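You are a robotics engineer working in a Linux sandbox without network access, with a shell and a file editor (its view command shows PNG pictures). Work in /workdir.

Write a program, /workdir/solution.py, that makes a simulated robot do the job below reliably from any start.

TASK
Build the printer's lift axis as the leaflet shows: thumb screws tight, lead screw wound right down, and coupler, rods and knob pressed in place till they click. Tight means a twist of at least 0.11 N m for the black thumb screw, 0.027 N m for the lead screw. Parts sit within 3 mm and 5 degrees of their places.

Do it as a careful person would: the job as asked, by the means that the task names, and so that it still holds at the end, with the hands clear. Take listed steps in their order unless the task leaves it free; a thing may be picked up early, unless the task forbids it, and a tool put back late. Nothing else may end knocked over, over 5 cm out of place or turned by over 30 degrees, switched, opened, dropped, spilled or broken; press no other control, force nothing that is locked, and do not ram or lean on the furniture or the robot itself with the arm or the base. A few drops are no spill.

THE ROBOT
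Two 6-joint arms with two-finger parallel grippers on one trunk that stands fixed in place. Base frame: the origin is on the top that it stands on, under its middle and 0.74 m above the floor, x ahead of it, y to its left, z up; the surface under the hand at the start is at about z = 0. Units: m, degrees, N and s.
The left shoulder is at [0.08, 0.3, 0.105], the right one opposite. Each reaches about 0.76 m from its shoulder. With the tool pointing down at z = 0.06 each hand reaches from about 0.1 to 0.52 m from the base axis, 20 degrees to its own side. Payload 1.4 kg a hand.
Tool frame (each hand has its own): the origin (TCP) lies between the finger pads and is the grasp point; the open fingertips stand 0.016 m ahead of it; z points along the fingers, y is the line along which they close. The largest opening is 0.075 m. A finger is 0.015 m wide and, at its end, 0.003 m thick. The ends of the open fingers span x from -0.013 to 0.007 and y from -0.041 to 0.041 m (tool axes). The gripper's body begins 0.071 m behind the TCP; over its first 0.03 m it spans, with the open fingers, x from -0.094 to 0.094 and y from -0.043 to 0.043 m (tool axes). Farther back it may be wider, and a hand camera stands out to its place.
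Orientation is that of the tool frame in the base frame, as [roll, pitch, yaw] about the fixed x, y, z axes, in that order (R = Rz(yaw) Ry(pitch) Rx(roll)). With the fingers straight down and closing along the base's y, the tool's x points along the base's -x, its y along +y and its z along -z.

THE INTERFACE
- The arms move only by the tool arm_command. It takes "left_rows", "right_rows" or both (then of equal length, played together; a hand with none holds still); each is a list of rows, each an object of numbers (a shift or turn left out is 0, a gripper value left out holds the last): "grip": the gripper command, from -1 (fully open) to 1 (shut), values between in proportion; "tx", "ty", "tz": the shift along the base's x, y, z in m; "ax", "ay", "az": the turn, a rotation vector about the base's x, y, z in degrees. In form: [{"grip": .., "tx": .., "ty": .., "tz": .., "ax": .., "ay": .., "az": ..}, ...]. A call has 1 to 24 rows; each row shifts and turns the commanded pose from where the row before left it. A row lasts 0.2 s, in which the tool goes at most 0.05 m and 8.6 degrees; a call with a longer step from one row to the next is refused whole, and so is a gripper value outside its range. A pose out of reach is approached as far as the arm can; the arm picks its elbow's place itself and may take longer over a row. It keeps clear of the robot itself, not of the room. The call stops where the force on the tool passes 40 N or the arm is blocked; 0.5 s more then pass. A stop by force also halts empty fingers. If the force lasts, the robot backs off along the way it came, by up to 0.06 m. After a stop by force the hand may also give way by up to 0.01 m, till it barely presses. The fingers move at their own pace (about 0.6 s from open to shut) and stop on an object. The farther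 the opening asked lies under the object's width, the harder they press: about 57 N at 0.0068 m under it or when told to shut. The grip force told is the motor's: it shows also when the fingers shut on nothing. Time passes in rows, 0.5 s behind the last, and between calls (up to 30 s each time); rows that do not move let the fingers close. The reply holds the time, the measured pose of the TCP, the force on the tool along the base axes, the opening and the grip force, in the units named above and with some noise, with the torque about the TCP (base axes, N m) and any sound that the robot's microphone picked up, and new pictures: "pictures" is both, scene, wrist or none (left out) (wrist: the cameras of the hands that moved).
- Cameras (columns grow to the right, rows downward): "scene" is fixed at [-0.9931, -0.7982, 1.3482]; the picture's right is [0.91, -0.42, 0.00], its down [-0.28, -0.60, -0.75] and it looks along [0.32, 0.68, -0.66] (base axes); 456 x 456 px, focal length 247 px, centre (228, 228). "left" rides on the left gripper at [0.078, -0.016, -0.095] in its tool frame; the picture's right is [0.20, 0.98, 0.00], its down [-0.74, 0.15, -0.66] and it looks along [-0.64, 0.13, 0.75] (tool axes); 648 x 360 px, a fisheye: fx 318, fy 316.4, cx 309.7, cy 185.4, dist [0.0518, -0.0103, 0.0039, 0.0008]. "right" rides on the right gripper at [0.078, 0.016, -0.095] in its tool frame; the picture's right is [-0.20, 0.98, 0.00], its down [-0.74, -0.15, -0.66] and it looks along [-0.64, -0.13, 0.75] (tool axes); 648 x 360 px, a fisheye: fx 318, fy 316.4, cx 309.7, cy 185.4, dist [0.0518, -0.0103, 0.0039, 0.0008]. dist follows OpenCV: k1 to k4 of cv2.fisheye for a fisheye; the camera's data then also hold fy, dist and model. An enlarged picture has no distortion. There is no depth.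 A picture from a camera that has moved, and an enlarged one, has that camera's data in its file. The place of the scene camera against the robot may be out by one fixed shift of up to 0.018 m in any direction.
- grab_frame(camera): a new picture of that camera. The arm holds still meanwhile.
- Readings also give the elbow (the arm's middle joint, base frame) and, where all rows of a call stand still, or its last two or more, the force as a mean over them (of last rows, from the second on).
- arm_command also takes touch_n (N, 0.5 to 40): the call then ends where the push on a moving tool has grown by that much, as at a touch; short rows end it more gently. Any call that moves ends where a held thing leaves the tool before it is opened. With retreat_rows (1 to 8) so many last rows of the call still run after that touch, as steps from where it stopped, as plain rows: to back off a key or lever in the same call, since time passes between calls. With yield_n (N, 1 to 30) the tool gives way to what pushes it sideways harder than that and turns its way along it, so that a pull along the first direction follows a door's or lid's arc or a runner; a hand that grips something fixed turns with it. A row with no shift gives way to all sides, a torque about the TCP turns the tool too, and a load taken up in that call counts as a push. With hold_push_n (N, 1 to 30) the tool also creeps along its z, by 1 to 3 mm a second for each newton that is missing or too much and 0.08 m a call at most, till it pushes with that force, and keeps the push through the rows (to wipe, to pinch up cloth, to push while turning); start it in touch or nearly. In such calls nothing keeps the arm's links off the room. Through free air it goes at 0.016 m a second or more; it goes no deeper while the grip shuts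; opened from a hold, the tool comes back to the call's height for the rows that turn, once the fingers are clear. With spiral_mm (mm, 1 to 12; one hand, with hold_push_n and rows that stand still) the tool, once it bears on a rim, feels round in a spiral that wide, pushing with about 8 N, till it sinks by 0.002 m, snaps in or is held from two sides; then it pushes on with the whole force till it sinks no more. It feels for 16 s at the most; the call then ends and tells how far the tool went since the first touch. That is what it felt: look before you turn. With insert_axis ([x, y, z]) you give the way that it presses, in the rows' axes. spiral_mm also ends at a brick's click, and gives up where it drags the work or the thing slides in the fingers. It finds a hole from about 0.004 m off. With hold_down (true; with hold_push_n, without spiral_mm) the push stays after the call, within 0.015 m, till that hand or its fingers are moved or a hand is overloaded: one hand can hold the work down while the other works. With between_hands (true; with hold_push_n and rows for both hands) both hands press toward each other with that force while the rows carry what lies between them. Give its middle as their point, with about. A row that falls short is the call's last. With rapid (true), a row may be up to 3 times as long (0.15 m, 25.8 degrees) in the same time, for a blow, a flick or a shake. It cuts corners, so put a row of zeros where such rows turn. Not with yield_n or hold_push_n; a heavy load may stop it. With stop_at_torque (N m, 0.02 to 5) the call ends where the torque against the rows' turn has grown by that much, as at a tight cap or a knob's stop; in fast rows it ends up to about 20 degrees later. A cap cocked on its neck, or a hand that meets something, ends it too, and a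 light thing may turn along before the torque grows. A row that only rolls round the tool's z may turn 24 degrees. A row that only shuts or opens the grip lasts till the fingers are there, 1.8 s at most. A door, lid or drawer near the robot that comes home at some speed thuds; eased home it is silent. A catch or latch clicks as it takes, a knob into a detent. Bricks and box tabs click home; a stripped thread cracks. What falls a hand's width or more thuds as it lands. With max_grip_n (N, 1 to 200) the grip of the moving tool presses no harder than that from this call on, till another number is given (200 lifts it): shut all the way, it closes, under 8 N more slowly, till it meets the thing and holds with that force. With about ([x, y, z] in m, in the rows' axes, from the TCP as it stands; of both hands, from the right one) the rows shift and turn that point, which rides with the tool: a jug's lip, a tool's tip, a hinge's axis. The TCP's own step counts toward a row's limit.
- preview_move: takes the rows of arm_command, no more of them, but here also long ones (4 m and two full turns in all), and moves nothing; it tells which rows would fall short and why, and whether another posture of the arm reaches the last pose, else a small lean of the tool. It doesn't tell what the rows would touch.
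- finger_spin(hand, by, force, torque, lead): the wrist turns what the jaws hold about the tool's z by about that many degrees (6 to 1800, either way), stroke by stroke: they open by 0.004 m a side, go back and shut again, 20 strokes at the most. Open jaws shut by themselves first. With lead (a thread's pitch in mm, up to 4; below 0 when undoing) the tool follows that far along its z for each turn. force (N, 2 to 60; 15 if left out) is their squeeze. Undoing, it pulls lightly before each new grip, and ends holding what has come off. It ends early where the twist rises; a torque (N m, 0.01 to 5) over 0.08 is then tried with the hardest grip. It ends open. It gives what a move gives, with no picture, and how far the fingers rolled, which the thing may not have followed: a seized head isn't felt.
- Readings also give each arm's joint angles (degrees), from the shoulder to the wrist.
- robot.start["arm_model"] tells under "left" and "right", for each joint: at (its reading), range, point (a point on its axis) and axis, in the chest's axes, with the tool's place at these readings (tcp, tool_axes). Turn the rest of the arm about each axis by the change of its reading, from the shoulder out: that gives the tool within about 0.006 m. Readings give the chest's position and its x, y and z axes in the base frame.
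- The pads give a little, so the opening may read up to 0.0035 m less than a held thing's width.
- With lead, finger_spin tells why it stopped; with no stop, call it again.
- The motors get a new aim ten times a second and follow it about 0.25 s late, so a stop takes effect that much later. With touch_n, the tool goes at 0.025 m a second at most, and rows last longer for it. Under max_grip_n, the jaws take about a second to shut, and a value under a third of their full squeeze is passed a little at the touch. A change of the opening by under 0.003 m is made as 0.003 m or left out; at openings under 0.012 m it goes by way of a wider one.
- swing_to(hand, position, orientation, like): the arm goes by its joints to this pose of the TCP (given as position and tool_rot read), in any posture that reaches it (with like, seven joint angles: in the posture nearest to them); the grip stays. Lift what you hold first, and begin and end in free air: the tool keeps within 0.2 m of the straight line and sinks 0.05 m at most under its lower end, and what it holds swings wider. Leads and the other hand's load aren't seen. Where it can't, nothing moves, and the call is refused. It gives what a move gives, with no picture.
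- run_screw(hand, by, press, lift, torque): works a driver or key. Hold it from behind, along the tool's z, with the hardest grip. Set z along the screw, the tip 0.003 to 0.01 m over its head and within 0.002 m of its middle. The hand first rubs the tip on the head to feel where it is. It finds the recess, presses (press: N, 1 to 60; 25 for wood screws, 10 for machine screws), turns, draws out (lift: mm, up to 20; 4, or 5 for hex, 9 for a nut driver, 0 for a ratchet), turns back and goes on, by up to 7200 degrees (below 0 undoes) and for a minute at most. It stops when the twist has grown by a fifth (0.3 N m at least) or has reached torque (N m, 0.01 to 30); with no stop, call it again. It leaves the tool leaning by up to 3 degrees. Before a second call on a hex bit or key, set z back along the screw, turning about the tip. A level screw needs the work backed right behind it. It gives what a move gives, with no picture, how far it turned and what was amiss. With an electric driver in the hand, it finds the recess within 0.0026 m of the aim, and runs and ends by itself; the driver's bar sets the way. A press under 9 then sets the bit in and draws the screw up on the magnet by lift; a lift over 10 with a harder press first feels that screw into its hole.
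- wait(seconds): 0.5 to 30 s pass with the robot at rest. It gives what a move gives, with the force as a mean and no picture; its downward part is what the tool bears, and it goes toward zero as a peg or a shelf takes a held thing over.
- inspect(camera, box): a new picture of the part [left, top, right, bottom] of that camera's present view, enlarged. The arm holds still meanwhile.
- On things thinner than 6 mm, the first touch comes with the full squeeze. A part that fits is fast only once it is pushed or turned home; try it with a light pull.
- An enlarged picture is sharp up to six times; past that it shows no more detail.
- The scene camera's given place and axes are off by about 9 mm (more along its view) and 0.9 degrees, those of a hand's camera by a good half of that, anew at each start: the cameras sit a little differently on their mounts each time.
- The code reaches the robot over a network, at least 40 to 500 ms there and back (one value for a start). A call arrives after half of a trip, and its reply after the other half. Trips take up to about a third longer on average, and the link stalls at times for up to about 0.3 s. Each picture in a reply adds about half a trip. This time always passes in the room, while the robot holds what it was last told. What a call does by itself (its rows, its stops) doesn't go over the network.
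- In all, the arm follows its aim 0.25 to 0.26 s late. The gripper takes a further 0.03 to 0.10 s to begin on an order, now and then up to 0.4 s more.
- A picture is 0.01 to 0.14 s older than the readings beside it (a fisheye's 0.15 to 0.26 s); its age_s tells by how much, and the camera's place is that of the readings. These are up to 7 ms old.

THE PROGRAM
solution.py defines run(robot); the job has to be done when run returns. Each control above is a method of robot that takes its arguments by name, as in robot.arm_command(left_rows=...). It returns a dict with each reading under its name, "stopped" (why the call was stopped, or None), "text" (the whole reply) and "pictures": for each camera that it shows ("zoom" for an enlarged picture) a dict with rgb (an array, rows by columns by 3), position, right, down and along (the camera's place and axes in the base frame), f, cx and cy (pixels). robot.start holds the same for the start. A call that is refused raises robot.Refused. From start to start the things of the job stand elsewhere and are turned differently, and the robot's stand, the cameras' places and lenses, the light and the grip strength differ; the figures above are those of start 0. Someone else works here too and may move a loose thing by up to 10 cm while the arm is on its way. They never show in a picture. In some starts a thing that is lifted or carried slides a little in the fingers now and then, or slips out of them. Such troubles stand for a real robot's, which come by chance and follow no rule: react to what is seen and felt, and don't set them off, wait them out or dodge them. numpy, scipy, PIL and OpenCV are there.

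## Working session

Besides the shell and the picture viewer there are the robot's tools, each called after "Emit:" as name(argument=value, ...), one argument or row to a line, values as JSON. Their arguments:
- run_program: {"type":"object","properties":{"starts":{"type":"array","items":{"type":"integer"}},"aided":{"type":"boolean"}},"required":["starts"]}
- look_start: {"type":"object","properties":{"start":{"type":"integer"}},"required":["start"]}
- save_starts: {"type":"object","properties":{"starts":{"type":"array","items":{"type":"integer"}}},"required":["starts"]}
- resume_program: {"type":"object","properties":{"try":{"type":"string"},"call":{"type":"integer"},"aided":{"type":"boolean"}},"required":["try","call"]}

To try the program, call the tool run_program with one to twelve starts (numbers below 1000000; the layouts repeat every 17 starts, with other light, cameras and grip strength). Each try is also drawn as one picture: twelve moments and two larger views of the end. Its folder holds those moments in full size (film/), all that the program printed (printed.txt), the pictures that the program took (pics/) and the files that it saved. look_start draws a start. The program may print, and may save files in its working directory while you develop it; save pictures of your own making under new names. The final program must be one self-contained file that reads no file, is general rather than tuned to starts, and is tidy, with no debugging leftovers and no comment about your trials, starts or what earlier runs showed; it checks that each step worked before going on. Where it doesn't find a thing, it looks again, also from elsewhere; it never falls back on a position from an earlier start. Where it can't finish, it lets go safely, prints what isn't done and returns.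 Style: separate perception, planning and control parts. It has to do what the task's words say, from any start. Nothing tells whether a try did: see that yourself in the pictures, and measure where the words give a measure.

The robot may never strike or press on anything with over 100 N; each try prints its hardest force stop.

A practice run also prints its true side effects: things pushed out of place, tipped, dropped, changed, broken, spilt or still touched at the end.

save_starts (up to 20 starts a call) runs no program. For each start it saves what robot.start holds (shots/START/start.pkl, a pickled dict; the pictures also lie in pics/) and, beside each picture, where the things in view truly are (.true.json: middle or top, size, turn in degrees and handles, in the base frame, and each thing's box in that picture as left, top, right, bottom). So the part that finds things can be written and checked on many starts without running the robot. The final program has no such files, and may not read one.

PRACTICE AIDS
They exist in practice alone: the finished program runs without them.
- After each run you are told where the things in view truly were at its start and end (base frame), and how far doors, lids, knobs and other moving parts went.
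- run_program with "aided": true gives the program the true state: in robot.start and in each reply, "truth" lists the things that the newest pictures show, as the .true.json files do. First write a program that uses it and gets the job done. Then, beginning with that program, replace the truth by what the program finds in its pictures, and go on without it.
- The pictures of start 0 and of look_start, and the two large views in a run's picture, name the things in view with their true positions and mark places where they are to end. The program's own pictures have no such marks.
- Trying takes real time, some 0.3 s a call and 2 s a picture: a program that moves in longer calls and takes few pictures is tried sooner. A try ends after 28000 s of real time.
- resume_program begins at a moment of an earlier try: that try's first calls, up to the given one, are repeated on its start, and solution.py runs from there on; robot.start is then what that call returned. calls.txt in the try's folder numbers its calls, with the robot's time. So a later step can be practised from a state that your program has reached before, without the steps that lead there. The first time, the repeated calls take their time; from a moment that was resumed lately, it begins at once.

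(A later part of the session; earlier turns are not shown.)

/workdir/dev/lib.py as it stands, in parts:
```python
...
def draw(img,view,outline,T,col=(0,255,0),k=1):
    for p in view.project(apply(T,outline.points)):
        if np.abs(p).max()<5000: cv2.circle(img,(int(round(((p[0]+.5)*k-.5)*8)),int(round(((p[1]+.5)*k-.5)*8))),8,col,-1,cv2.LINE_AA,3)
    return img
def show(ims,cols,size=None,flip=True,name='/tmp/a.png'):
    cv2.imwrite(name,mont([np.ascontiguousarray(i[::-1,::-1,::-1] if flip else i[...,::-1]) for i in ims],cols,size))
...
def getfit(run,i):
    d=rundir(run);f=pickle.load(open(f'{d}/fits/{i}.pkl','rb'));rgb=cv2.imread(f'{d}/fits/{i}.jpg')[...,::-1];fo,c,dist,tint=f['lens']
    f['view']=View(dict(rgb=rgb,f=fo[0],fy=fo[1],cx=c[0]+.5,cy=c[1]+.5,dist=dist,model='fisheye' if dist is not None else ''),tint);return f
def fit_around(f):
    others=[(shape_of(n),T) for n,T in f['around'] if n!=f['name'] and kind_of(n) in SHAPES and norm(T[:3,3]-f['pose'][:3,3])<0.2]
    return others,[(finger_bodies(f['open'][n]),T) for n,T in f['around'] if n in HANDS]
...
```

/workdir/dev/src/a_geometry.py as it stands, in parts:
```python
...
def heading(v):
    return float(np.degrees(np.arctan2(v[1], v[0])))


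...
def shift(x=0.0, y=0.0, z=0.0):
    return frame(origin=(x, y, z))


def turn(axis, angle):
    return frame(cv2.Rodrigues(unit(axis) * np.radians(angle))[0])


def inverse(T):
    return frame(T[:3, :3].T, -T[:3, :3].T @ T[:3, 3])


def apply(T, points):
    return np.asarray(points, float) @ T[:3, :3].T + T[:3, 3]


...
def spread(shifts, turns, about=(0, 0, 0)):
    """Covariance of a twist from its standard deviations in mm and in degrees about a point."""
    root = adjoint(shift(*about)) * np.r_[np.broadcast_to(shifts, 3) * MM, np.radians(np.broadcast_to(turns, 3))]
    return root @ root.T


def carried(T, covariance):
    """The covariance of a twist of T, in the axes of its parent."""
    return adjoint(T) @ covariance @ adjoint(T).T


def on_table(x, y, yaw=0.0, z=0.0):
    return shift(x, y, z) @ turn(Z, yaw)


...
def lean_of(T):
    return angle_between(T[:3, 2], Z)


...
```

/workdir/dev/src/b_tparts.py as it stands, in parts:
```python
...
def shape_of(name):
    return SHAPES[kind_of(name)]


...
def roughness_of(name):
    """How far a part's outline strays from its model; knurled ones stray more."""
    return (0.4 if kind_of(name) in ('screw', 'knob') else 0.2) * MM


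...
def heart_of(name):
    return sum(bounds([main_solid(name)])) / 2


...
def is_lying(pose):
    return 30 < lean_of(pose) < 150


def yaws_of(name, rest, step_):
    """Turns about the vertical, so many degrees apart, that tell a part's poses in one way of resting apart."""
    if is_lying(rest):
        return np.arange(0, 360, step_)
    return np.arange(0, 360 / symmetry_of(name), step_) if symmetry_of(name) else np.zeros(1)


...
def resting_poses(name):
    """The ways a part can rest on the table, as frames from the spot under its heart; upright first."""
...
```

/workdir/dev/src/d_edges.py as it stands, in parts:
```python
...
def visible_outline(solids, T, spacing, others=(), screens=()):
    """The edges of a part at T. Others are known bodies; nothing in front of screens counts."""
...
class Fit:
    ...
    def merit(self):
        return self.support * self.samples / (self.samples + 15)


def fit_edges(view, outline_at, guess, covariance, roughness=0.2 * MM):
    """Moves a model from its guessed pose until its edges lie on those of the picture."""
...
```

```bash
cd /workdir/dev; grep -nE "screw|MISHAP|STEP" ../runs/036_start7/log.txt | cut -c1-190 | sed -n 1,110p
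```

```text
1:[0 0] STEP find the parts cpu 0 rss 110 
53:[111 192] fit#36 right lead screw sup 0.46 n 94 surprise 1.6  [-0.1 -0.   0.2  1.  -1.7  0. ]
54:[111 192] fit#37 right screw 1 sup 0.12 n 102 surprise 1.8 BAD [-0.  -0.3  0.9  1.  -0.1  0. ]
55:[111 192] fit#38 right screw 2 sup 0.17 n 102 surprise 1.8 BAD [-0.2 -0.2  0.9  0.8 -0.7  0. ]
56:[115 198] identify name=screw 1 merits=[(0.88, 90, -46), (0.87, 90, -46), (0.86, 75, -51), (0.75, 75, -48)]
57:[115 198] fit#39 right screw 1 sup 0.94 n 153 surprise 1.2  [ 0.7 -3.   2.8 -0.9 -1.2 -0. ]
58:[120 208] identify name=screw 2 merits=[(0.69, 90, 94), (0.65, 75, 104), (0.59, 75, 105), (0.57, 90, 108)]
59:[120 208] fit#40 right screw 2 sup 0.80 n 126 surprise 0.7  [-0.1  2.1  3.4  1.1  0.1 -0. ]
60:[120 208] COMPARE foot [1, 1, 1] 0/0 | carriage [-2, 0, 0] 0/0 | top block [0, 0, 0] 0/0 | strap [2, -2, 0] 0/0 | motor [0, -1, 0] 0/0 | knob [1, -1, 0] 0/0 | coupler [1, 1, 0] 89/90 | bu
61:[120 208] STEP turn the foot into reach cpu 24 rss 492 foot [0.175, -0.089] -66 | 
63:[120 208] STEP fit the motor cpu 24 rss 492 foot [0.175, -0.089] -66 | 
77:[156 258] STEP fit the strap cpu 25 rss 492 foot [0.175, -0.089] -66 | motor [0, 1, 0]/0
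82:[168 276] MISHAP BadGrasp the strap cannot reach its place in this grasp ['fit', 'put', '__init__']
102:[222 346] STEP fit the screw 1 cpu 27 rss 492 foot [0.175, -0.089] -66 | motor [0, 1, 0]/0 | strap [1, 1, 0]/0
103:[222 346] move name=screw 1 hand=right cost=7.3205 tilt=90.0 pinch=[-0.002  0.     0.027] relay=[0.187, 0.087, 0.002]
104:[228 368] fit#62 right screw 1 sup 0.00 n 189 surprise 0.0 BAD [ 0.  0. -0. -0.  0.  0.]
105:[229 368] hunt name=screw 1 merit=0.0062 change=[ 0.3 10.1 14.1 -1.   0.2  0.1]
106:[229 368] fit#63 right screw 1 sup 0.01 n 180 surprise 0.7 BAD [-0.  -1.3  2.   0.2 -0.1 -0. ]
107:[229 368] hunt name=screw 1 merit=0.0 change=[ 0.   1.6 -0.1  0.7 -0.  -0. ]
108:[229 368] fit#64 right screw 1 sup 0.00 n 189 surprise 0.3 BAD [ 0.   1.2  0.2  0.3 -0.  -0. ]
109:[229 368] hunt name=screw 1 merit=0.0 change=[ 0.  -2.4 -0.4 -0.2  0.  -0. ]
110:[229 368] fit#65 right screw 1 sup 0.00 n 190 surprise 0.2 BAD [-0.  -0.2 -0.6 -0.   0.  -0. ]
111:[230 368] hunt name=screw 1 merit=0.0601 change=[ -0.4 -43.   -4.5  -0.9   0.6  -0. ]
112:[230 368] fit#66 right screw 1 sup 0.07 n 189 surprise 1.0 BAD [-0.   1.9  3.3  0.1  0.1 -0. ]
113:[230 368] hunt name=screw 1 merit=0.0 change=[ 0.  10.9  0.2  1.  -0.  -0. ]
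114:[230 368] fit#67 right screw 1 sup 0.00 n 189 surprise 0.2 BAD [-0.  -0.   0.2 -1.1  0.   0. ]
115:[230 368] hunt name=screw 1 merit=0.0 change=[ 0.  10.9  2.   0.9  0.   0. ]
116:[230 368] fit#68 right screw 1 sup 0.00 n 190 surprise 0.6 BAD [ 0.   4.4  1.1  1.9 -0.  -0. ]
117:[230 368] MISHAP Missing the screw 1 is not where it was ['fit', 'fetch', 'take', 'grasp']
118:[234 375] fit#69 right screw 1 sup 0.00 n 189 surprise 0.1 BAD [ 0.  -0.2  0.  -0.1  0.  -0. ]
119:[235 375] hunt name=screw 1 merit=0.0 change=[ 0.   0.6 -1.1  0.2 -0.  -0. ]
120:[235 375] fit#70 right screw 1 sup 0.00 n 189 surprise 0.1 BAD [ 0.  -0.1 -0.2 -0.  -0.   0. ]
121:[235 375] hunt name=screw 1 merit=0.0 change=[ 0.  -1.1  1.   0.1  0.  -0. ]
122:[235 375] fit#71 right screw 1 sup 0.00 n 189 surprise 0.1 BAD [-0.   0.3 -0.   0.  -0.   0. ]
123:[235 375] hunt name=screw 1 merit=0.0 change=[-0.  -1.   0.8 -0.4  0.   0. ]
124:[235 375] fit#72 right screw 1 sup 0.00 n 190 surprise 0.0 BAD [-0.  -0.1  0.1 -0.1  0.   0. ]
125:[236 375] hunt name=screw 1 merit=0.0299 change=[ -0.4 -48.6  -7.9   0.9   0.5  -0.1]
126:[236 375] fit#73 right screw 1 sup 0.07 n 146 surprise 0.5 BAD [-0.  -4.3  0.5 -2.9  0.   0.1]
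127:[236 375] hunt name=screw 1 merit=0.0164 change=[ 0.2 27.8 18.3  3.4  0.3 -0.1]
128:[236 375] fit#74 right screw 1 sup 0.01 n 162 surprise 2.6 BAD [ 0.1  7.9 -6.8 -9.1  0.2  0.1]
129:[236 375] hunt name=screw 1 merit=0.0126 change=[ 0.1 21.8  0.5 -5.6 -0.4  0.4]
130:[236 375] fit#75 right screw 1 sup 0.00 n 184 surprise 1.7 BAD [-0.  10.4  0.5 -6.4  0.   0.1]
131:[239 383] fit#76 right screw 1 sup 0.00 n 190 surprise 0.2 BAD [ 0.1  0.4  0.   0.1 -0.   0. ]
132:[240 383] hunt name=screw 1 merit=0.0 change=[ 0.   0.6 -0.1  0.3 -0.  -0. ]
133:[240 383] fit#77 right screw 1 sup 0.00 n 189 surprise 0.4 BAD [ 0.1  1.5  0.1  0.3 -0.  -0. ]
134:[240 383] hunt name=screw 1 merit=0.0 change=[ 0.1 -0.9  0.9  0.3  0.  -0. ]
135:[240 383] fit#78 right screw 1 sup 0.00 n 190 surprise 0.1 BAD [ 0.   0.1  0.2  0.1 -0.  -0. ]
136:[240 383] hunt name=screw 1 merit=0.0 change=[-0.  -1.   0.9 -0.4  0.   0. ]
137:[240 383] fit#79 right screw 1 sup 0.00 n 189 surprise 0.1 BAD [ 0.   0.3 -0.   0.1 -0.  -0. ]
138:[241 383] hunt name=screw 1 merit=0.0121 change=[ -0.5 -48.7 -11.    2.4   0.4  -0.1]
139:[241 383] fit#80 right screw 1 sup 0.04 n 189 surprise 0.3 BAD [ 0.  -0.2 -1.1  0.9 -0.  -0. ]
140:[241 383] hunt name=screw 1 merit=0.0 change=[ 0.   3.6 -0.4  0.2  0.  -0. ]
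141:[241 383] fit#81 right screw 1 sup 0.00 n 187 surprise 0.5 BAD [ 0.   3.9  1.2  0.7 -0.  -0. ]
142:[241 383] hunt name=screw 1 merit=0.0 change=[0.1 0.1 1.  0.3 0.  0.1]
143:[241 383] fit#82 right screw 1 sup 0.00 n 187 surprise 0.4 BAD [ 0.   3.5  0.4  0.4 -0.  -0. ]
144:[249 400] identify name=screw 1 merits=[(0.74, 75, -142), (0.7, 90, -166), (0.7, 75, -156), (0.63, 90, -167)]
145:[249 400] fit#83 right screw 1 sup 0.85 n 140 surprise 1.6  [ 2.3  0.1  7.3  4.6 -0.6 -1.3]
146:[249 400] move name=screw 1 hand=right cost=4.4491 tilt=38.0 pinch=[0.0012 0.     0.0286] relay=False
147:[251 404] fit#84 right screw 1 sup 0.59 n 93 surprise 3.1  [-1.6  4.1  0.6  0.2  0.4 -0.1]
148:[253 405] fit#85 right screw 1 sup 0.65 n 68 surprise 1.5  [-0.5  1.5  0.4  0.4  0.5  0.1]
150:[263 416] gripped name=screw 1 w=0.0034 miss=[ 2.9 -2.2  1.6]
151:[265 420] MISHAP Missing the screw 1 is not where it was ['fit', 'fetch', 'take', 'grasp', 'close_on']
152:[269 423] fit#86 right screw 1 sup 0.11 n 106 surprise 2.0 BAD [-0.3  1.9  1.1 -0.7  0.  -0.2]
153:[270 423] hunt name=screw 1 merit=0.2106 change=[-2.1  2.2  7.4 -1.1 -0.1 -0.2]
154:[270 423] fit#87 right screw 1 sup 0.16 n 108 surprise 1.3 BAD [-0.2  4.5  0.6  1.7  0.   0.5]
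155:[270 423] hunt name=screw 1 merit=0.1693 change=[-1.6  1.4  5.2 -2.7  0.  -0.8]
156:[270 423] fit#88 right screw 1 sup 0.18 n 108 surprise 1.5 BAD [-0.1  5.2  0.4  3.1  0.   0.9]
157:[270 423] hunt name=screw 1 merit=0.1566 change=[ -1.1 -11.3   3.5   1.    0.1   0.3]
158:[270 423] fit#89 right screw 1 sup 0.20 n 105 surprise 0.4 BAD [-0.4 -0.1  1.5 -0.2 -0.  -0.1]
159:[271 423] hunt name=screw 1 merit=0.3266 change=[-6.  -3.3 19.4 -5.1  0.4 -1.6]
160:[271 423] fit#90 right screw 1 sup 0.89 n 114 surprise 3.5  [-3.2 -0.8 11.   5.4 -0.   1.6]
161:[271 423] hunt name=screw 1 merit=0.2186 change=[-2.5  3.9  8.8  2.2 -0.1  0.9]
162:[271 423] fit#91 right screw 1 sup 0.27 n 109 surprise 2.0 BAD [ -1.4 -12.    4.8  -1.2  -0.   -0.3]
163:[271 423] hunt name=screw 1 merit=0.2157 change=[-3.   2.7  9.9 -0.3  0.   0.2]
164:[271 423] fit#92 right screw 1 sup 0.22 n 107 surprise 1.6 BAD [  0.2 -14.7  -0.6  -0.3  -0.   -0.1]
165:[273 430] fit#93 right screw 1 sup 0.00 n 146 surprise 0.1 BAD [-0.1  0.2  0.1  0.1  0.   0. ]
166:[274 430] hunt name=screw 1 merit=0.0966 change=[-2.6 -9.3  9.5 -6.2  0.1 -1.8]
167:[274 430] fit#94 right screw 1 sup 0.18 n 146 surprise 1.5 BAD [-1.4 -1.6  5.1 -0.6 -0.  -0.2]
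168:[274 430] hunt name=screw 1 merit=0.0898 change=[-2.4 -8.6  9.7 -4.3 -0.2 -1.1]
169:[274 430] fit#95 right screw 1 sup 0.18 n 145 surprise 1.5 BAD [-1.3 -1.7  5.  -1.7 -0.  -0.5]
170:[274 430] hunt name=screw 1 merit=0.0862 change=[-2.8  2.1  9.9 -6.5 -0.1 -2. ]
171:[274 430] fit#96 right screw 1 sup 0.09 n 145 surprise 2.1 BAD [-1.2  5.2  3.6 -1.4 -0.1 -0.4]
172:[275 430] hunt name=screw 1 merit=0.1973 change=[ -4.8 -13.6  17.  -14.1  -0.1  -4. ]
173:[275 430] fit#97 right screw 1 sup 0.23 n 145 surprise 0.4 BAD [-0.2 -1.2  0.8 -2.2 -0.1 -0.7]
174:[275 430] hunt name=screw 1 merit=0.1192 change=[-5.1 10.7 16.6  3.3  0.5  0.9]
175:[275 430] fit#98 right screw 1 sup 0.10 n 121 surprise 1.7 BAD [  0.1 -15.7  -0.1  -0.9   0.   -0.3]
176:[275 430] hunt name=screw 1 merit=0.1114 change=[-5.1 -9.6 18.6  6.9 -0.   2.4]
177:[275 430] fit#99 right screw 1 sup 0.14 n 135 surprise 0.8 BAD [-0.2  4.9  0.6 -3.1 -0.  -0.9]
178:[285 450] identify name=screw 1 merits=[(0.55, 83, 94), (0.51, 78, 0), (0.45, 75, -41), (0.41, 75, 61)]
179:[285 450] fit#100 right screw 1 sup 0.75 n 109 surprise 1.1  [ 1.2 -0.7 -2.8 -0.5  1.   0. ]
180:[285 450] move name=screw 1 hand=right cost=6.2963 tilt=50.0 pinch=[-0.0038  0.      0.0302] relay=False
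181:[287 456] fit#101 right screw 1 sup 0.39 n 146 surprise 1.8 BAD [-0.2  2.5  0.8  0.5  0.  -0. ]
182:[288 456] hunt name=screw 1 merit=0.4934 change=[ 0.   5.6  5.6  2.6  1.  -0.2]
183:[288 456] fit#102 right screw 1 sup 0.52 n 145 surprise 0.7  [-0.8  0.3  0.2  1.6  1.   0. ]
184:[288 456] hunt name=screw 1 merit=0.484 change=[  0.6   0.9 -11.1  -2.   -0.7   0.4]
185:[288 456] fit#103 right screw 1 sup 0.55 n 145 surprise 0.8  [ 1.4  0.2 -0.5  0.4 -1.  -0.1]
186:[288 456] hunt name=screw 1 merit=0.4813 change=[ -0.2  -0.9 -10.4  -8.2   0.2   0.9]
187:[288 456] fit#104 right screw 1 sup 0.58 n 145 surprise 0.9  [ 1.6 -0.6 -0.6 -1.4 -1.5  0.2]
188:[289 456] hunt name=screw 1 merit=0.5233 change=[  0.9   1.  -12.7  -3.5  -0.5   0.5]
189:[289 456] fit#105 right screw 1 sup 0.58 n 145 surprise 0.9  [ 1.3 -1.5 -0.5 -4.2 -1.1  0.4]
190:[289 456] MISHAP Setback the screw 1 has moved ['fit', 'fetch', 'take', 'grasp']
191:[291 461] move name=screw 1 hand=right cost=8.102 tilt=70.0 pinch=[0.0047 0.     0.0287] relay=False
192:[294 467] fit#106 right screw 1 sup 0.47 n 120 surprise 1.6  [ 0.6 -1.7 -0.6  0.7 -0.1  0.3]
193:[296 469] fit#107 right screw 1 sup 0.39 n 116 surprise 2.5 BAD [ 1.3 -0.5 -1.7 -0.8 -0.3  0. ]
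194:[297 469] hunt name=screw 1 merit=0.4875 change=[  2.2  -5.  -12.4  -6.6  -0.1  -0.4]
195:[297 469] fit#108 right screw 1 sup 0.75 n 112 surprise 2.5  [-0.5 -5.1 -0.  -8.   0.3 -1.3]
196:[297 469] hunt name=screw 1 merit=0.4755 change=[  2.   -5.  -12.6  -6.4  -0.1  -0.3]
197:[297 469] fit#109 right screw 1 sup 0.75 n 112 surprise 2.6  [-0.6 -5.2 -0.1 -8.1  0.3 -1.3]
198:[297 469] hunt name=screw 1 merit=0.3891 change=[ 0.6 -0.6 -4.2 -0.1  0.  -0.2]
199:[297 469] fit#110 right screw 1 sup 0.42 n 115 surprise 0.7 BAD [-0.3  0.7 -0.6  1.9  0.2  0.2]
```

```bash
cd /workdir/dev; cat src/e_belief.py | sed -n 1,175p; sed -n 75,137p src/b_tparts.py
```

```text
class Belief:
    """A Kalman filter over the arms' errors and the poses of the cameras and parts.

    Each frame rides on a parent: the base, a hand or another part. An arm moves as if its stand
    were a little off its place, and a joint's true angle is its reading plus an offset, a sag under
    weight, its play, and a rest that changes with posture.
    """

    JOINT_ERRORS = np.array([[1.5, 0.6, 0.6, 3.5, 3.5, 3.5], [0.0, 0.04, 0.06, 0.3, 0.4, 0.3],
                             [0.06, 0.03, 0.03, 0.05, 0.06, 0.06], [0.06, 0.04, 0.04, 0.07, 0.08, 0.1]])
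    USUAL_ERRORS = np.array([np.zeros(6), [0.0, 0.06, 0.06, 0.45, 0.6, 0.2],
                             [-0.13, -0.02, -0.01, -0.02, -0.03, -0.05], np.zeros(6)])

    def __init__(self):
        self.covariance = np.zeros((0, 0))
        self.slots, self.parent, self.local = {}, {}, {}
        self.errors, self.reading, self.play, self.load = {}, {}, {}, {}
        self.unlucky = {hand: [] for hand in HANDS}
        for hand in HANDS:
            self.allot(hand, np.diag(self.JOINT_ERRORS.ravel() ** 2))
            self.errors[hand] = self.USUAL_ERRORS.copy()
            self.put(hand + ' stand', 'base', shift(*shoulder(hand)) @ turn(Y, -0.7), spread([16, 6, 6], [0.6, 0.7, 0.1]))
            self.play[hand], self.load[hand] = np.zeros(6), 0.0

    def allot(self, name, covariance):
        if name not in self.slots:
            size = len(self.covariance)
            self.slots[name] = slice(size, size + len(covariance))
            self.covariance = np.pad(self.covariance, (0, len(covariance)))
        slot = self.slots[name]
        self.covariance[slot, :] = self.covariance[:, slot] = 0
        self.covariance[slot, slot] = covariance

    def put(self, name, parent, pose, covariance):
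        self.allot(name, covariance)
        self.parent[name], self.local[name] = parent, pose

    def loosen(self, name, covariance):
        self.covariance[self.slots[name], self.slots[name]] += covariance

    def note_joints(self, hand, q, play=None):
        change = q - self.reading.get(hand, q)
        self.reading[hand] = q
        self.play[hand] = played(self.play[hand], change) if play is None else play
        kept = np.exp(-max(0.0, norm(change) - 0.2) / 60)
        rest = slice(self.slots[hand].stop - 6, self.slots[hand].stop)
        self.errors[hand][3] *= kept
        self.covariance[rest, :] *= kept
        self.covariance[:, rest] *= kept
        self.covariance[rest, rest] += (1 - kept ** 2) * np.diag(self.JOINT_ERRORS[3] ** 2)

    def factors(self, hand, q, play):
        ones = np.ones(np.shape(q))
        return np.stack([ones, gravity_torques(chain(hand, q), self.load[hand]), ones * play, ones], -2)

    def true_joints(self, hand):
        q = self.reading[hand]
        return q + (self.factors(hand, q, self.play[hand]) * self.errors[hand]).sum(-2)

    def readings_for(self, hand, q, play=0.0):
        """What the joints read when they truly stand at q."""
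        near = q - self.errors[hand][0]
        return q - (self.factors(hand, near, play) * self.errors[hand]).sum(-2)

    def camera_then(self, hand, q, play):
        """Where a hand's camera stood at earlier readings, by all that is known now."""
        true = q + (self.factors(hand, q, play) * self.errors[hand])[:3].sum(0)
        return self.frames(hand, true)[6] @ self.local[camera_of(hand)], self.links(hand, true)

    def stand(self, hand):
        """Carries the arm from its drawn place to its true one."""
        return self.local[hand + ' stand'] @ shift(*-shoulder(hand))

    def frames(self, hand, q):
        return self.stand(hand) @ chain(hand, q)

    def links(self, hand, q):
        """Frames of the arm's bodies, which lead from the drawn shoulder to the true tool."""
        tool = self.frames(hand, q)[..., 6, :, :]
        drawn = solve_joints(hand, tool)
        frames = chain(hand, np.where(np.isnan(drawn).any(-1, keepdims=True), q, drawn))
        frames[..., 6, :, :] = tool
        return frames

    def solve(self, hand, poses):
        return solve_joints(hand, inverse(self.stand(hand)) @ poses)

    def locate(self, name):
        """A frame's pose in the base frame, and how the filter's state moves it."""
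        if name == 'base':
            return np.eye(4), np.zeros((6, len(self.covariance)))
        if name in HANDS:
            frames, J = self.frames(name, self.true_joints(name)), self.locate(name + ' stand')[1]
            factors = np.radians(self.factors(name, self.reading[name], self.play[name]))
            J[:, self.slots[name]] = np.hstack([joint_twists(frames) * f for f in factors])
            return frames[6], J
        T, J = self.locate(self.parent[name])
        T = T @ self.local[name]
        J[:, self.slots[name]] += adjoint(T)
        return T, J

    def pose(self, name):
        if name == 'base':
            return np.eye(4)
        if name in HANDS:
            return self.frames(name, self.true_joints(name))[6]
        return self.pose(self.parent[name]) @ self.local[name]

    def relative(self, a, b):
        """The pose of b in a, with its Jacobian and covariance as a twist in b's axes."""
        (Ta, Ja), (Tb, Jb) = self.locate(a), self.locate(b)
        J = adjoint(inverse(Tb)) @ (Jb - Ja)
        return inverse(Ta) @ Tb, J, J @ self.covariance @ J.T

    def reframe(self, name, change):
        """Moves a frame by a known change in its own axes."""
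        self.local[name], slot, carry = self.local[name] @ change, self.slots[name], adjoint(inverse(change))
        self.covariance[slot, :] = carry @ self.covariance[slot, :]
        self.covariance[:, slot] = self.covariance[:, slot] @ carry.T

    def snapshot(self):
        return copy.deepcopy(vars(self))

    def go_back(self, snapshot):
        vars(self).update(snapshot)

    def forget(self, name):
        self.parent.pop(name, None)
        self.local.pop(name, None)

    def parts(self):
        return [name for name in self.local if kind_of(name) in SHAPES]

    def held_by(self, hand):
        return next((name for name in self.parts() if self.parent[name] == hand), None)

    def hang(self, name, parent):
        """From now on the frame rides on another parent."""
        self.local[name], J, _ = self.relative(parent, name)
        self.parent[name] = parent
        change = np.eye(len(self.covariance))
        change[self.slots[name]] = J
        self.covariance = change @ self.covariance @ change.T

    def absorb(self, J, prior, twist, information):
        """Takes in a relative pose that evidence has moved by twist from a prior of that spread."""
        cross = self.covariance @ J.T
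        step = cross @ np.linalg.solve(prior, twist)
        self.covariance -= cross @ np.linalg.solve(np.eye(6) + information @ prior, information) @ cross.T
        self.covariance = (self.covariance + self.covariance.T) / 2
        for name, slot in self.slots.items():
            if name in HANDS:
                self.errors[name] = self.errors[name] + step[slot].reshape(4, 6)
            elif name in self.local:
                self.local[name] = self.local[name] @ from_twist(step[slot])

    def constrain(self, a, b, pose, information):
        """Takes in that b stands at this pose in a."""
        T, J, prior = self.relative(a, b)
        prior = prior + spread(0.01, 0.01)
        gain = prior @ np.linalg.solve(np.eye(6) + information @ prior, information)
        self.absorb(J, prior, gain @ to_twist(inverse(T) @ pose), information)


def played(play, change):
    """Where the links lie within their play, from -1 to 1, after the motors turn by change."""
    return np.clip(play + np.sign(change) * np.maximum(np.abs(change) - 0.05, 0) / 0.15, -1, 1)
    """How many turns about its upright axis leave a part the same; 0 for a round one."""
    return SYMMETRY.get(kind_of(name), 0)


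def roughness_of(name):
    """How far a part's outline strays from its model; knurled ones stray more."""
    return (0.4 if kind_of(name) in ('screw', 'knob') else 0.2) * MM


def top_of(name):
    return bounds(shape_of(name))[1] * Z


def is_long(name):
    return top_of(name)[2] > 0.1


def end_for_end(name):
    return shift(*top_of(name)) @ turn(Y, 180)


def main_solid(name):
    return max(shape_of(name), key=lambda solid: np.prod(np.subtract(*bounds([solid])[::-1])))


def heart_of(name):
    return sum(bounds([main_solid(name)])) / 2


def reach_of(name):
    return float(np.linalg.norm(corners_of(shape_of(name)) - heart_of(name), axis=1).max())


def is_lying(pose):
    return 30 < lean_of(pose) < 150


def yaws_of(name, rest, step_):
    """Turns about the vertical, so many degrees apart, that tell a part's poses in one way of resting apart."""
    if is_lying(rest):
        return np.arange(0, 360, step_)
    return np.arange(0, 360 / symmetry_of(name), step_) if symmetry_of(name) else np.zeros(1)


TUMBLES = {'motor': [(Y, 90)], 'strap': [(X, 90)], 'carriage': [(X, 90), (Y, 180)], 'top block': [(X, 90), (Y, 180)]}


def laid_down(name, T):
    """A part turned as T is, with its lowest corner on the table and its heart over the origin."""
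    return moved(T, -np.r_[apply(T, heart_of(name))[:2], apply(T, corners_of(shape_of(name)))[:, 2].min()])


def resting_poses(name):
    """The ways a part can rest on the table, as frames from the spot under its heart; upright first."""
    if symmetry_of(name):
        return [np.eye(4)] + [laid_down(name, turn(*tumble)) for tumble in TUMBLES.get(name, ())]
    profile = np.array([(side * s.circle[2], z) for s in shape_of(name) for side in (-1, 1) for z in (s.z0, s.z1)])
    hull, poses = ConvexHull(profile), []
    for (out, up, offset), (a, b) in zip(hull.equations, hull.simplices):
        if out > -1e-6 and norm(profile[a] - profile[b]) > max(0.008, 0.3 * -offset, 0.1 * np.ptp(profile[:, 1])):
            T = shift(z=-offset) @ turn(Y, np.degrees(np.arctan2(out, -up)))
            poses.append(moved(T, -apply(T, heart_of(name)) * [1, 1, 0]))
    return [T for T in sorted(poses, key=lean_of) if lean_of(T) < 150 or kind_of(name) != 'sleeve']
```

```bash
cd /workdir/runs; for d in 02[5-9]* 03*; do awk -v d=$d '/ move name=screw/{p=1;s=""} p&&/fit#/&&/screw/{s=s" "$8"/"$10} /gripped|MISHAP/{if(p)print d,s,$3,$5;p=0}' $d/log.txt | cut -c1-200; done; for d in 02[5-9]* 03*; do grep -A1 "identify name=screw" $d/log.txt | grep -v "^--" | awk '/identify/{m=$6 $7 $8} /fit#/{printf "%s->%s ", m,$8}'; done | fold -w 220
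```

```text
025_start1  0.73/67 0.79/74 gripped 1
025_start11  0.78/57 0.75/73 gripped 1
025_start3  0.85/61 0.84/69 gripped 1
025_start4  0.74/182 0.80/177 gripped 1
025_start4  0.68/144 0.68/147 gripped 1
025_start4  0.74/190 0.72/189 gripped 2
025_start4  0.79/144 0.75/148 gripped 2
026_start3  1.00/139 0.99/135 gripped 2
026_start3  1.00/144 0.97/146 gripped 2
034_start6  0.99/140 0.99/136 gripped 1
034_start6  0.92/67 0.92/66 gripped 1
034_start6  0.55/95 0.56/94 gripped 2
034_start6  0.00/94 0.25/92 0.00/94 0.01/94 MISHAP the
034_start6  0.39/144 0.58/145 MISHAP the
034_start6  0.41/142 0.54/144 0.52/146 gripped 2
034_start6  0.22/143 0.62/147 MISHAP the
034_start6  0.33/142 0.49/143 0.49/144 0.45/143 MISHAP the
034_start6  0.31/144 0.53/144 0.58/146 gripped 2
034_start6  0.24/142 0.56/145 MISHAP the
034_start7  0.99/122 0.98/144 gripped 1
034_start7  1.00/94 1.00/93 gripped 1
034_start7  0.58/92 0.69/70 gripped 2
036_start3  0.92/95 0.95/95 gripped 1
036_start3  1.00/138 1.00/135 gripped 2
036_start3  0.99/144 0.98/146 gripped 2
036_start6  1.00/139 0.99/137 gripped 1
036_start6  0.73/70 0.92/65 gripped 1
036_start7  0.00/189 0.01/180 0.00/189 0.00/190 0.07/189 0.00/189 0.00/190 MISHAP the
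036_start7  0.59/93 0.65/68 gripped 1
036_start7  0.39/146 0.52/145 0.55/145 0.58/145 0.58/145 MISHAP the
036_start7  0.47/120 0.39/116 0.75/112 0.75/112 0.42/115 MISHAP the
036_start7  0.98/95 0.99/94 gripped 1
036_start7  0.53/146 0.98/144 gripped 1
036_start7  0.83/121 0.85/120 gripped 2
036_start7  1.00/95 1.00/93 gripped 2
036_start7  0.98/146 0.93/144 gripped 2
merits=[(0.39,90,76),->0.38 merits=[(0.51,74,-166),->0.52 merits=[(0.69,74,-135),->0.76 merits=[(0.39,90,-45),->0.42 merits=[(0.4,74,169),->0.47 merits=[(0.81,90,107),->0.89 merits=[(0.39,74,-142),->0.43 merits=[(0.38,74
,-162),->0.40 merits=[(0.62,90,56),->0.69 merits=[(0.51,74,-167),->0.42 merits=[(0.38,90,-168),->0.44 merits=[(0.76,74,81),->0.81 merits=[(0.52,75,152),->0.57 merits=[(0.87,90,-91),->0.97 merits=[(0.53,75,-130),->0.60 me
rits=[(0.85,90,32),->0.92 merits=[(0.55,75,-94),->0.61 merits=[(0.9,90,80),->0.97 merits=[(0.5,75,159),->0.57 merits=[(0.9,90,-171),->0.99 merits=[(0.5,75,-72),->0.56 merits=[(0.88,90,129),->0.95 merits=[(0.59,75,173),->
0.66 merits=[(0.52,90,-68),->0.56 merits=[(0.86,90,34),->0.96 merits=[(0.77,90,-172),->0.85 merits=[(0.54,75,172),->0.59 merits=[(0.0,90,179),->0.00 merits=[(0.49,75,-145),->0.51 merits=[(0.1,90,54),->0.12 merits=[(0.0,9
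0,178),->0.00 merits=[(0.11,75,-84),->0.11 merits=[(0.01,90,-22),->0.00 merits=[(0.0,90,149),->0.00 merits=[(0.0,90,155),->0.00 merits=[(0.0,90,155),->0.00 merits=[(0.14,75,-17),->0.39 merits=[(0.0,90,155),->0.00 merits=
[(0.0,90,164),->0.00 merits=[(0.0,90,172),->0.00 merits=[(0.04,90,7),->0.03 merits=[(0.56,75,172),->0.60 merits=[(0.6,75,90),->0.63 merits=[(0.88,90,-46),->0.90 merits=[(0.51,75,110),->0.56 merits=[(0.14,75,-84),->0.00 m
erits=[(0.2,75,-97),->0.24 merits=[(0.76,75,-173),->0.74 merits=[(0.87,90,33),->0.93 merits=[(0.86,90,120),->0.92 merits=[(0.85,90,105),->0.93 merits=[(0.88,90,-169),->0.99 merits=[(0.0,90,147),->0.00 merits=[(0.92,90,63
),->1.00 merits=[(0.88,90,-46),->0.94 merits=[(0.69,90,94),->0.80 merits=[(0.74,75,-142),->0.85 merits=[(0.55,83,94),->0.75 merits=[(0.55,90,21),->0.51 merits=[(0.92,90,-146),->0.99 awk: fatal: cannot open file `038_start7/log.txt' for reading: No such file or directory
awk: fatal: cannot open file `039_start7/log.txt' for reading: No such file or directory
grep: 038_start7/log.txt: No such file or directory
grep: 039_start7/log.txt: No such file or directory
```

```bash
cd /workdir/dev; cat src/d_edges.py | sed -n 130,264p
```

```text
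        seen &= trace(others, rays)[0] > distance - 3 * MM
        seen &= trace(screens, unit(P + 2 * side * across))[0] > distance + 4 * MM
    d0, before, n0 = trace([(solids, T), *others], unit(P - across))
    d1, after, n1 = trace([(solids, T), *others], unit(P + across))
    drop = np.minimum(d1, 9) - np.minimum(d0, 9)
    crease = before == after
    seen &= ~(crease & (((n0 * n1).sum(1) > 0.8) | (before == '') | (before == 'hole')))
    weight = np.where(crease, 0.35, np.where((before == 'hole') | (after == 'hole'), 0.5, 1.0))
    return Outline(points, tangents, before, after, np.sign(drop) * (np.abs(drop) > 0.004), weight).select(seen)


def edge_scores(view, outline, pixels, normals, reach):
    """For each sample, how much each place along its normal looks like its edge."""
    pitch = max(1.0, reach / 24)
    offsets = np.arange(-int(reach / pitch) - 3, int(reach / pitch) + 4) * pitch
    lines = pixels[:, None] + offsets[:, None] * normals[:, None]
    along = normals[:, None, ::-1] * [-2.0, 2.0]
    rgb = (view.sample(lines) + view.sample(lines + along) + view.sample(lines - along)) / 3
    log = np.log(rgb + 25)
    slope = np.sqrt(((log[:, 4:-2] - log[:, 2:-4]) ** 2).mean(-1))
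    tones = view.tones(rgb)
    before, after = tones[:, :-6], tones[:, 6:]
    gate = np.ones(slope.shape, np.float32)
    for own, other, inner, outer in ((outline.before, outline.after, before, after),
                                     (outline.after, outline.before, after, before)):
        for colour in set(own) - {'', 'hole'}:
            rows = own == colour
            gate[rows] *= 0.04 + 0.96 * likeness(colour, inner[rows], at_rim=True)
            rows = rows & (other != colour) & (other != 'hole')
            contrast = inner[rows] - outer[rows]
            if colour in VIVID:
                gate[rows] *= 1 - 0.9 * likeness(colour, outer[rows])
            elif colour in ('dark', 'slate'):
                plain = ~np.isin(other[rows], (*VIVID, 'dark'))[:, None]
                gate[rows] *= np.where(plain, 0.03 + 0.97 * step(-0.1 - contrast[..., 2], 0.1), 1)
            elif colour in ('white', 'alloy'):
                bare = (other[rows] == '')[:, None]
                gate[rows] *= np.where(bare, 0.25 + 0.75 * step(contrast[..., 1] - 0.03, 0.04), 1)
    peak = np.zeros(slope.shape, bool)
    peak[:, 1:-1] = (slope[:, 1:-1] >= slope[:, :-2]) & (slope[:, 1:-1] > slope[:, 2:])
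    bend = np.ones_like(slope)
    bend[:, 1:-1] = np.maximum(2 * slope[:, 1:-1] - slope[:, :-2] - slope[:, 2:], 1e-6)
    places = np.tile(offsets[3:-3], (len(slope), 1))
    places[:, 1:-1] += pitch * np.clip((slope[:, 2:] - slope[:, :-2]) / (2 * bend[:, 1:-1]), -0.5, 0.5)
    score = peak * gate * slope ** 2 / (slope ** 2 + 0.06 ** 2) * np.minimum(1, 0.5 + 2 * slope)
    return places, score * view.holds(lines[:, 3:-3], 1), pitch


def edge_motion(view, outline, T):
    """Pixels and normals of the samples, and how a twist of the part and a swelling of its outline move them along these."""
    P = apply(T, outline.points)
    pixels = view.project(P)
    gradient = np.stack([(view.project(P + 1e-5 * e) - pixels) / 1e-5 for e in np.eye(3)], -1)
    across = unit(np.cross(P, outline.tangents @ T[:3, :3].T))
    direction = np.einsum('nij,nj->ni', gradient, outline.tangents @ T[:3, :3].T)
    normals = unit(direction[:, ::-1] * [-1, 1])
    normals *= np.sign(np.einsum('ni,nij,nj->n', normals, gradient, across))[:, None]
    g = np.einsum('ni,nij->nj', normals, gradient) @ T[:3, :3]
    usable = view.holds(pixels) & (P[:, 2] > 0.02) & (np.linalg.norm(direction, axis=1) * P[:, 2] > 0.15 * view.focal[0])
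    return pixels, normals, np.c_[g, np.cross(outline.points, g), outline.outside * np.linalg.norm(g, axis=1)], usable


class Fit:
    """A part's pose in the camera, the information on its twist, and the share of edges found."""

    def __init__(self, pose, information, support, samples):
        self.pose, self.information, self.support, self.samples = pose, information, support, samples

    def merit(self):
        return self.support * self.samples / (self.samples + 15)


def fit_edges(view, outline_at, guess, covariance, roughness=0.2 * MM):
    """Moves a model from its guessed pose until its edges lie on those of the picture."""
    T, rng, covariance = guess, np.random.default_rng(0), np.pad(covariance, (0, 1))
    covariance[6, 6] = (0.6 * roughness) ** 2
    prior = np.linalg.inv(covariance)
    failed = Fit(guess, np.zeros((6, 6)), 0.0, 0)
    reach = None
    for _ in range(6):
        outline = outline_at(T)
        pixels, normals, J, usable = edge_motion(view, outline, T)
        if usable.sum() < 12:
            return failed
        outline, pixels, normals, J = outline.select(usable), pixels[usable], normals[usable], J[usable]
        scale = view.focal[0] / norm(apply(T, outline.points.mean(0)))
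        fine = max(0.6, roughness * scale)
        first = reach is None
        if first:
            reach = float(np.clip(2.5 * np.sqrt(((J @ covariance) * J).sum(1)).mean(), 5 * fine, 150))
        last = not first and reach <= 5 * fine
        places, score, pitch = edge_scores(view, outline, pixels, normals, reach)
        offset = np.r_[to_twist(inverse(guess) @ T), 0.0]
        blur = max(fine, reach / 10)
        starts = [np.zeros(7)]
        if first:
            starts += best_twists(places, score, pitch, outline.weight, J, covariance, blur, rng)
        results = [settle(places, score, outline.weight, J, prior, offset, d,
                          (2 * blur, blur, blur, max(fine, blur / 2)), fine) for d in starts]
        d, _, information, support = max(results, key=lambda r: r[1])
        T = T @ from_twist(d)
        if last:
            break
        reach = max(5 * fine, reach / 3)
    information -= np.outer(information[6], information[6]) / (information[6, 6] + prior[6, 6])
    return Fit(T, information[:6, :6], support, len(J))


def best_twists(places, score, pitch, weight, J, covariance, blur, rng):
    """The most promising of many random twists."""
    width = 2 * int(1.2 * blur / pitch) + 1
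    field = cv2.blur(cv2.dilate(score.astype(np.float32), np.ones((1, width))), (width, 1))
    field[:, [0, -1]] = 0
    rows = np.arange(len(J))[::max(1, len(J) // 150)]
    draws = rng.standard_normal((3000, 7))
    twists = draws @ np.linalg.cholesky(covariance).T
    columns = np.clip(np.rint(twists @ J[rows].T / pitch).astype(int) + score.shape[1] // 2, 0, score.shape[1] - 1)
    merit = field[rows, columns] @ weight[rows] / weight[rows].sum() - 0.002 * (draws ** 2).sum(1)
    return list(twists[np.argsort(-merit)[:8]])


def settle(places, score, weight, J, prior, offset, d, widths, fine):
    """Alternates between choosing an edge for each sample and solving for the twist."""
    rows = np.arange(len(J))
    share = min(1.0, 14 / weight.sum())
    for width in (*widths, widths[-1]):
        pull = score * np.exp(-0.5 * ((places - (J @ d)[:, None]) / width) ** 2)
        best = pull.argmax(1)
        strength = pull[rows, best]
        w = weight * strength / (strength + 0.15) * share / (0.6 * fine) ** 2
        information = J.T @ (J * w[:, None])
        d = np.linalg.solve(information + prior, J.T @ (w * places[rows, best]) - prior @ offset)
    merit = strength @ weight / weight.sum() - 0.002 * (d + offset) @ prior @ (d + offset)
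    hit = (score * (np.abs(places - (J @ d)[:, None]) < 2 * fine)).max(1) > 0.12
    return d, merit, information, float(hit @ weight / weight.sum())
```

```bash
cd /workdir/dev; cat > t1.py <<'E'
from exp import *
ims=[]
for run,i in (('036_start7',83),('036_start7',100),('036_start7',40),('036_start7',39)):
    f=getfit(run,i);name=f['name'];view=f['view'];around=fit_around(f)
    outline_at=lambda T:visible_outline(shape_of(name),T,0.001,*around)
    P=f['cam']@f['guess'];spot=inverse(f['cam'])@on_table(*apply(P,heart_of(name))[:2]);res=[];t=time.time()
    for k,(x,y) in enumerate([(0,0),(9,0),(-9,0),(0,9),(0,-9)]):
        for rest in resting_poses(name):
            yaws=yaws_of(name,rest,30)
            doubt=carried(inverse(rest),spread(0.1,[0.1,0.1,13 if len(yaws)>1 else 0.1]))+spread(0.1,[0.1,2*is_lying(rest)+0.1,0.1],heart_of(name))
            for yaw in yaws+15*(k%2):
                ch=shift(x*MM,y*MM)@turn(Z,yaw)@rest
                fit=fit_edges(view,outline_at,spot@ch,carried(inverse(ch),spread([5,5,0.7],0.1))+doubt,roughness_of(name))
                R=inverse(spot)@fit.pose
                res.append((round(fit.merit(),2),k,round(lean_of(R)),round(heading(R[:3,2])),(apply(R,heart_of(name))*1e3).round().tolist(),fit.pose))
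    res.sort(key=lambda r:-r[0]);print(i,time.time()-t,[r[:5] for r in res[:5]],[r[:5] for r in res if r[1]==0][:2])
    im=draw(view.rgb.copy(),view,outline_at(res[0][5]),res[0][5]);ims.append(draw(im,view,outline_at(f['pose']),f['pose'],(255,0,0)))
show(ims,4,380)
E
python3 t1.py
```

```text
83 3.042379379272461 [(0.85, 2, 89, -166, [-11.0, 1.0, 8.0]), (0.85, 2, 89, -165, [-11.0, 1.0, 8.0]), (0.83, 3, 90, -167, [-11.0, 2.0, 8.0]), (0.77, 2, 72, -140, [-7.0, -3.0, 9.0]), (0.74, 0, 73, -142, [-7.0, -3.0, 9.0])] [(0.74, 0, 73, -142, [-7.0, -3.0, 9.0]), (0.7, 0, 72, -156, [-7.0, -3.0, 9.0])]
100 2.466874837875366 [(0.9, 2, 90, -146, [-8.0, -7.0, 9.0]), (0.83, 4, 89, -146, [-8.0, -7.0, 9.0]), (0.75, 2, 74, 40, [-7.0, -6.0, 10.0]), (0.74, 0, 73, 41, [-7.0, -6.0, 10.0]), (0.74, 2, 73, 44, [-7.0, -6.0, 10.0])] [(0.74, 0, 73, 41, [-7.0, -6.0, 10.0]), (0.63, 0, 89, 58, [-1.0, -2.0, 8.0])]
40 3.800513982772827 [(0.69, 2, 90, 94, [-3.0, 3.0, 9.0]), (0.68, 0, 90, 94, [-2.0, 3.0, 8.0]), (0.65, 0, 75, 104, [-1.0, 1.0, 9.0]), (0.63, 0, 73, 105, [-1.0, 1.0, 9.0]), (0.63, 3, 75, 105, [-1.0, 1.0, 9.0])] [(0.68, 0, 90, 94, [-2.0, 3.0, 8.0]), (0.65, 0, 75, 104, [-1.0, 1.0, 9.0])]
39 3.0051395893096924 [(0.89, 3, 87, -46, [0.0, -4.0, 8.0]), (0.88, 0, 88, -47, [0.0, -4.0, 8.0]), (0.87, 1, 88, -46, [0.0, -4.0, 8.0]), (0.87, 4, 88, -45, [-0.0, -4.0, 8.0]), (0.86, 0, 82, -52, [-0.0, -5.0, 9.0])] [(0.88, 0, 88, -47, [0.0, -4.0, 8.0]), (0.86, 0, 82, -52, [-0.0, -5.0, 9.0])]
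```

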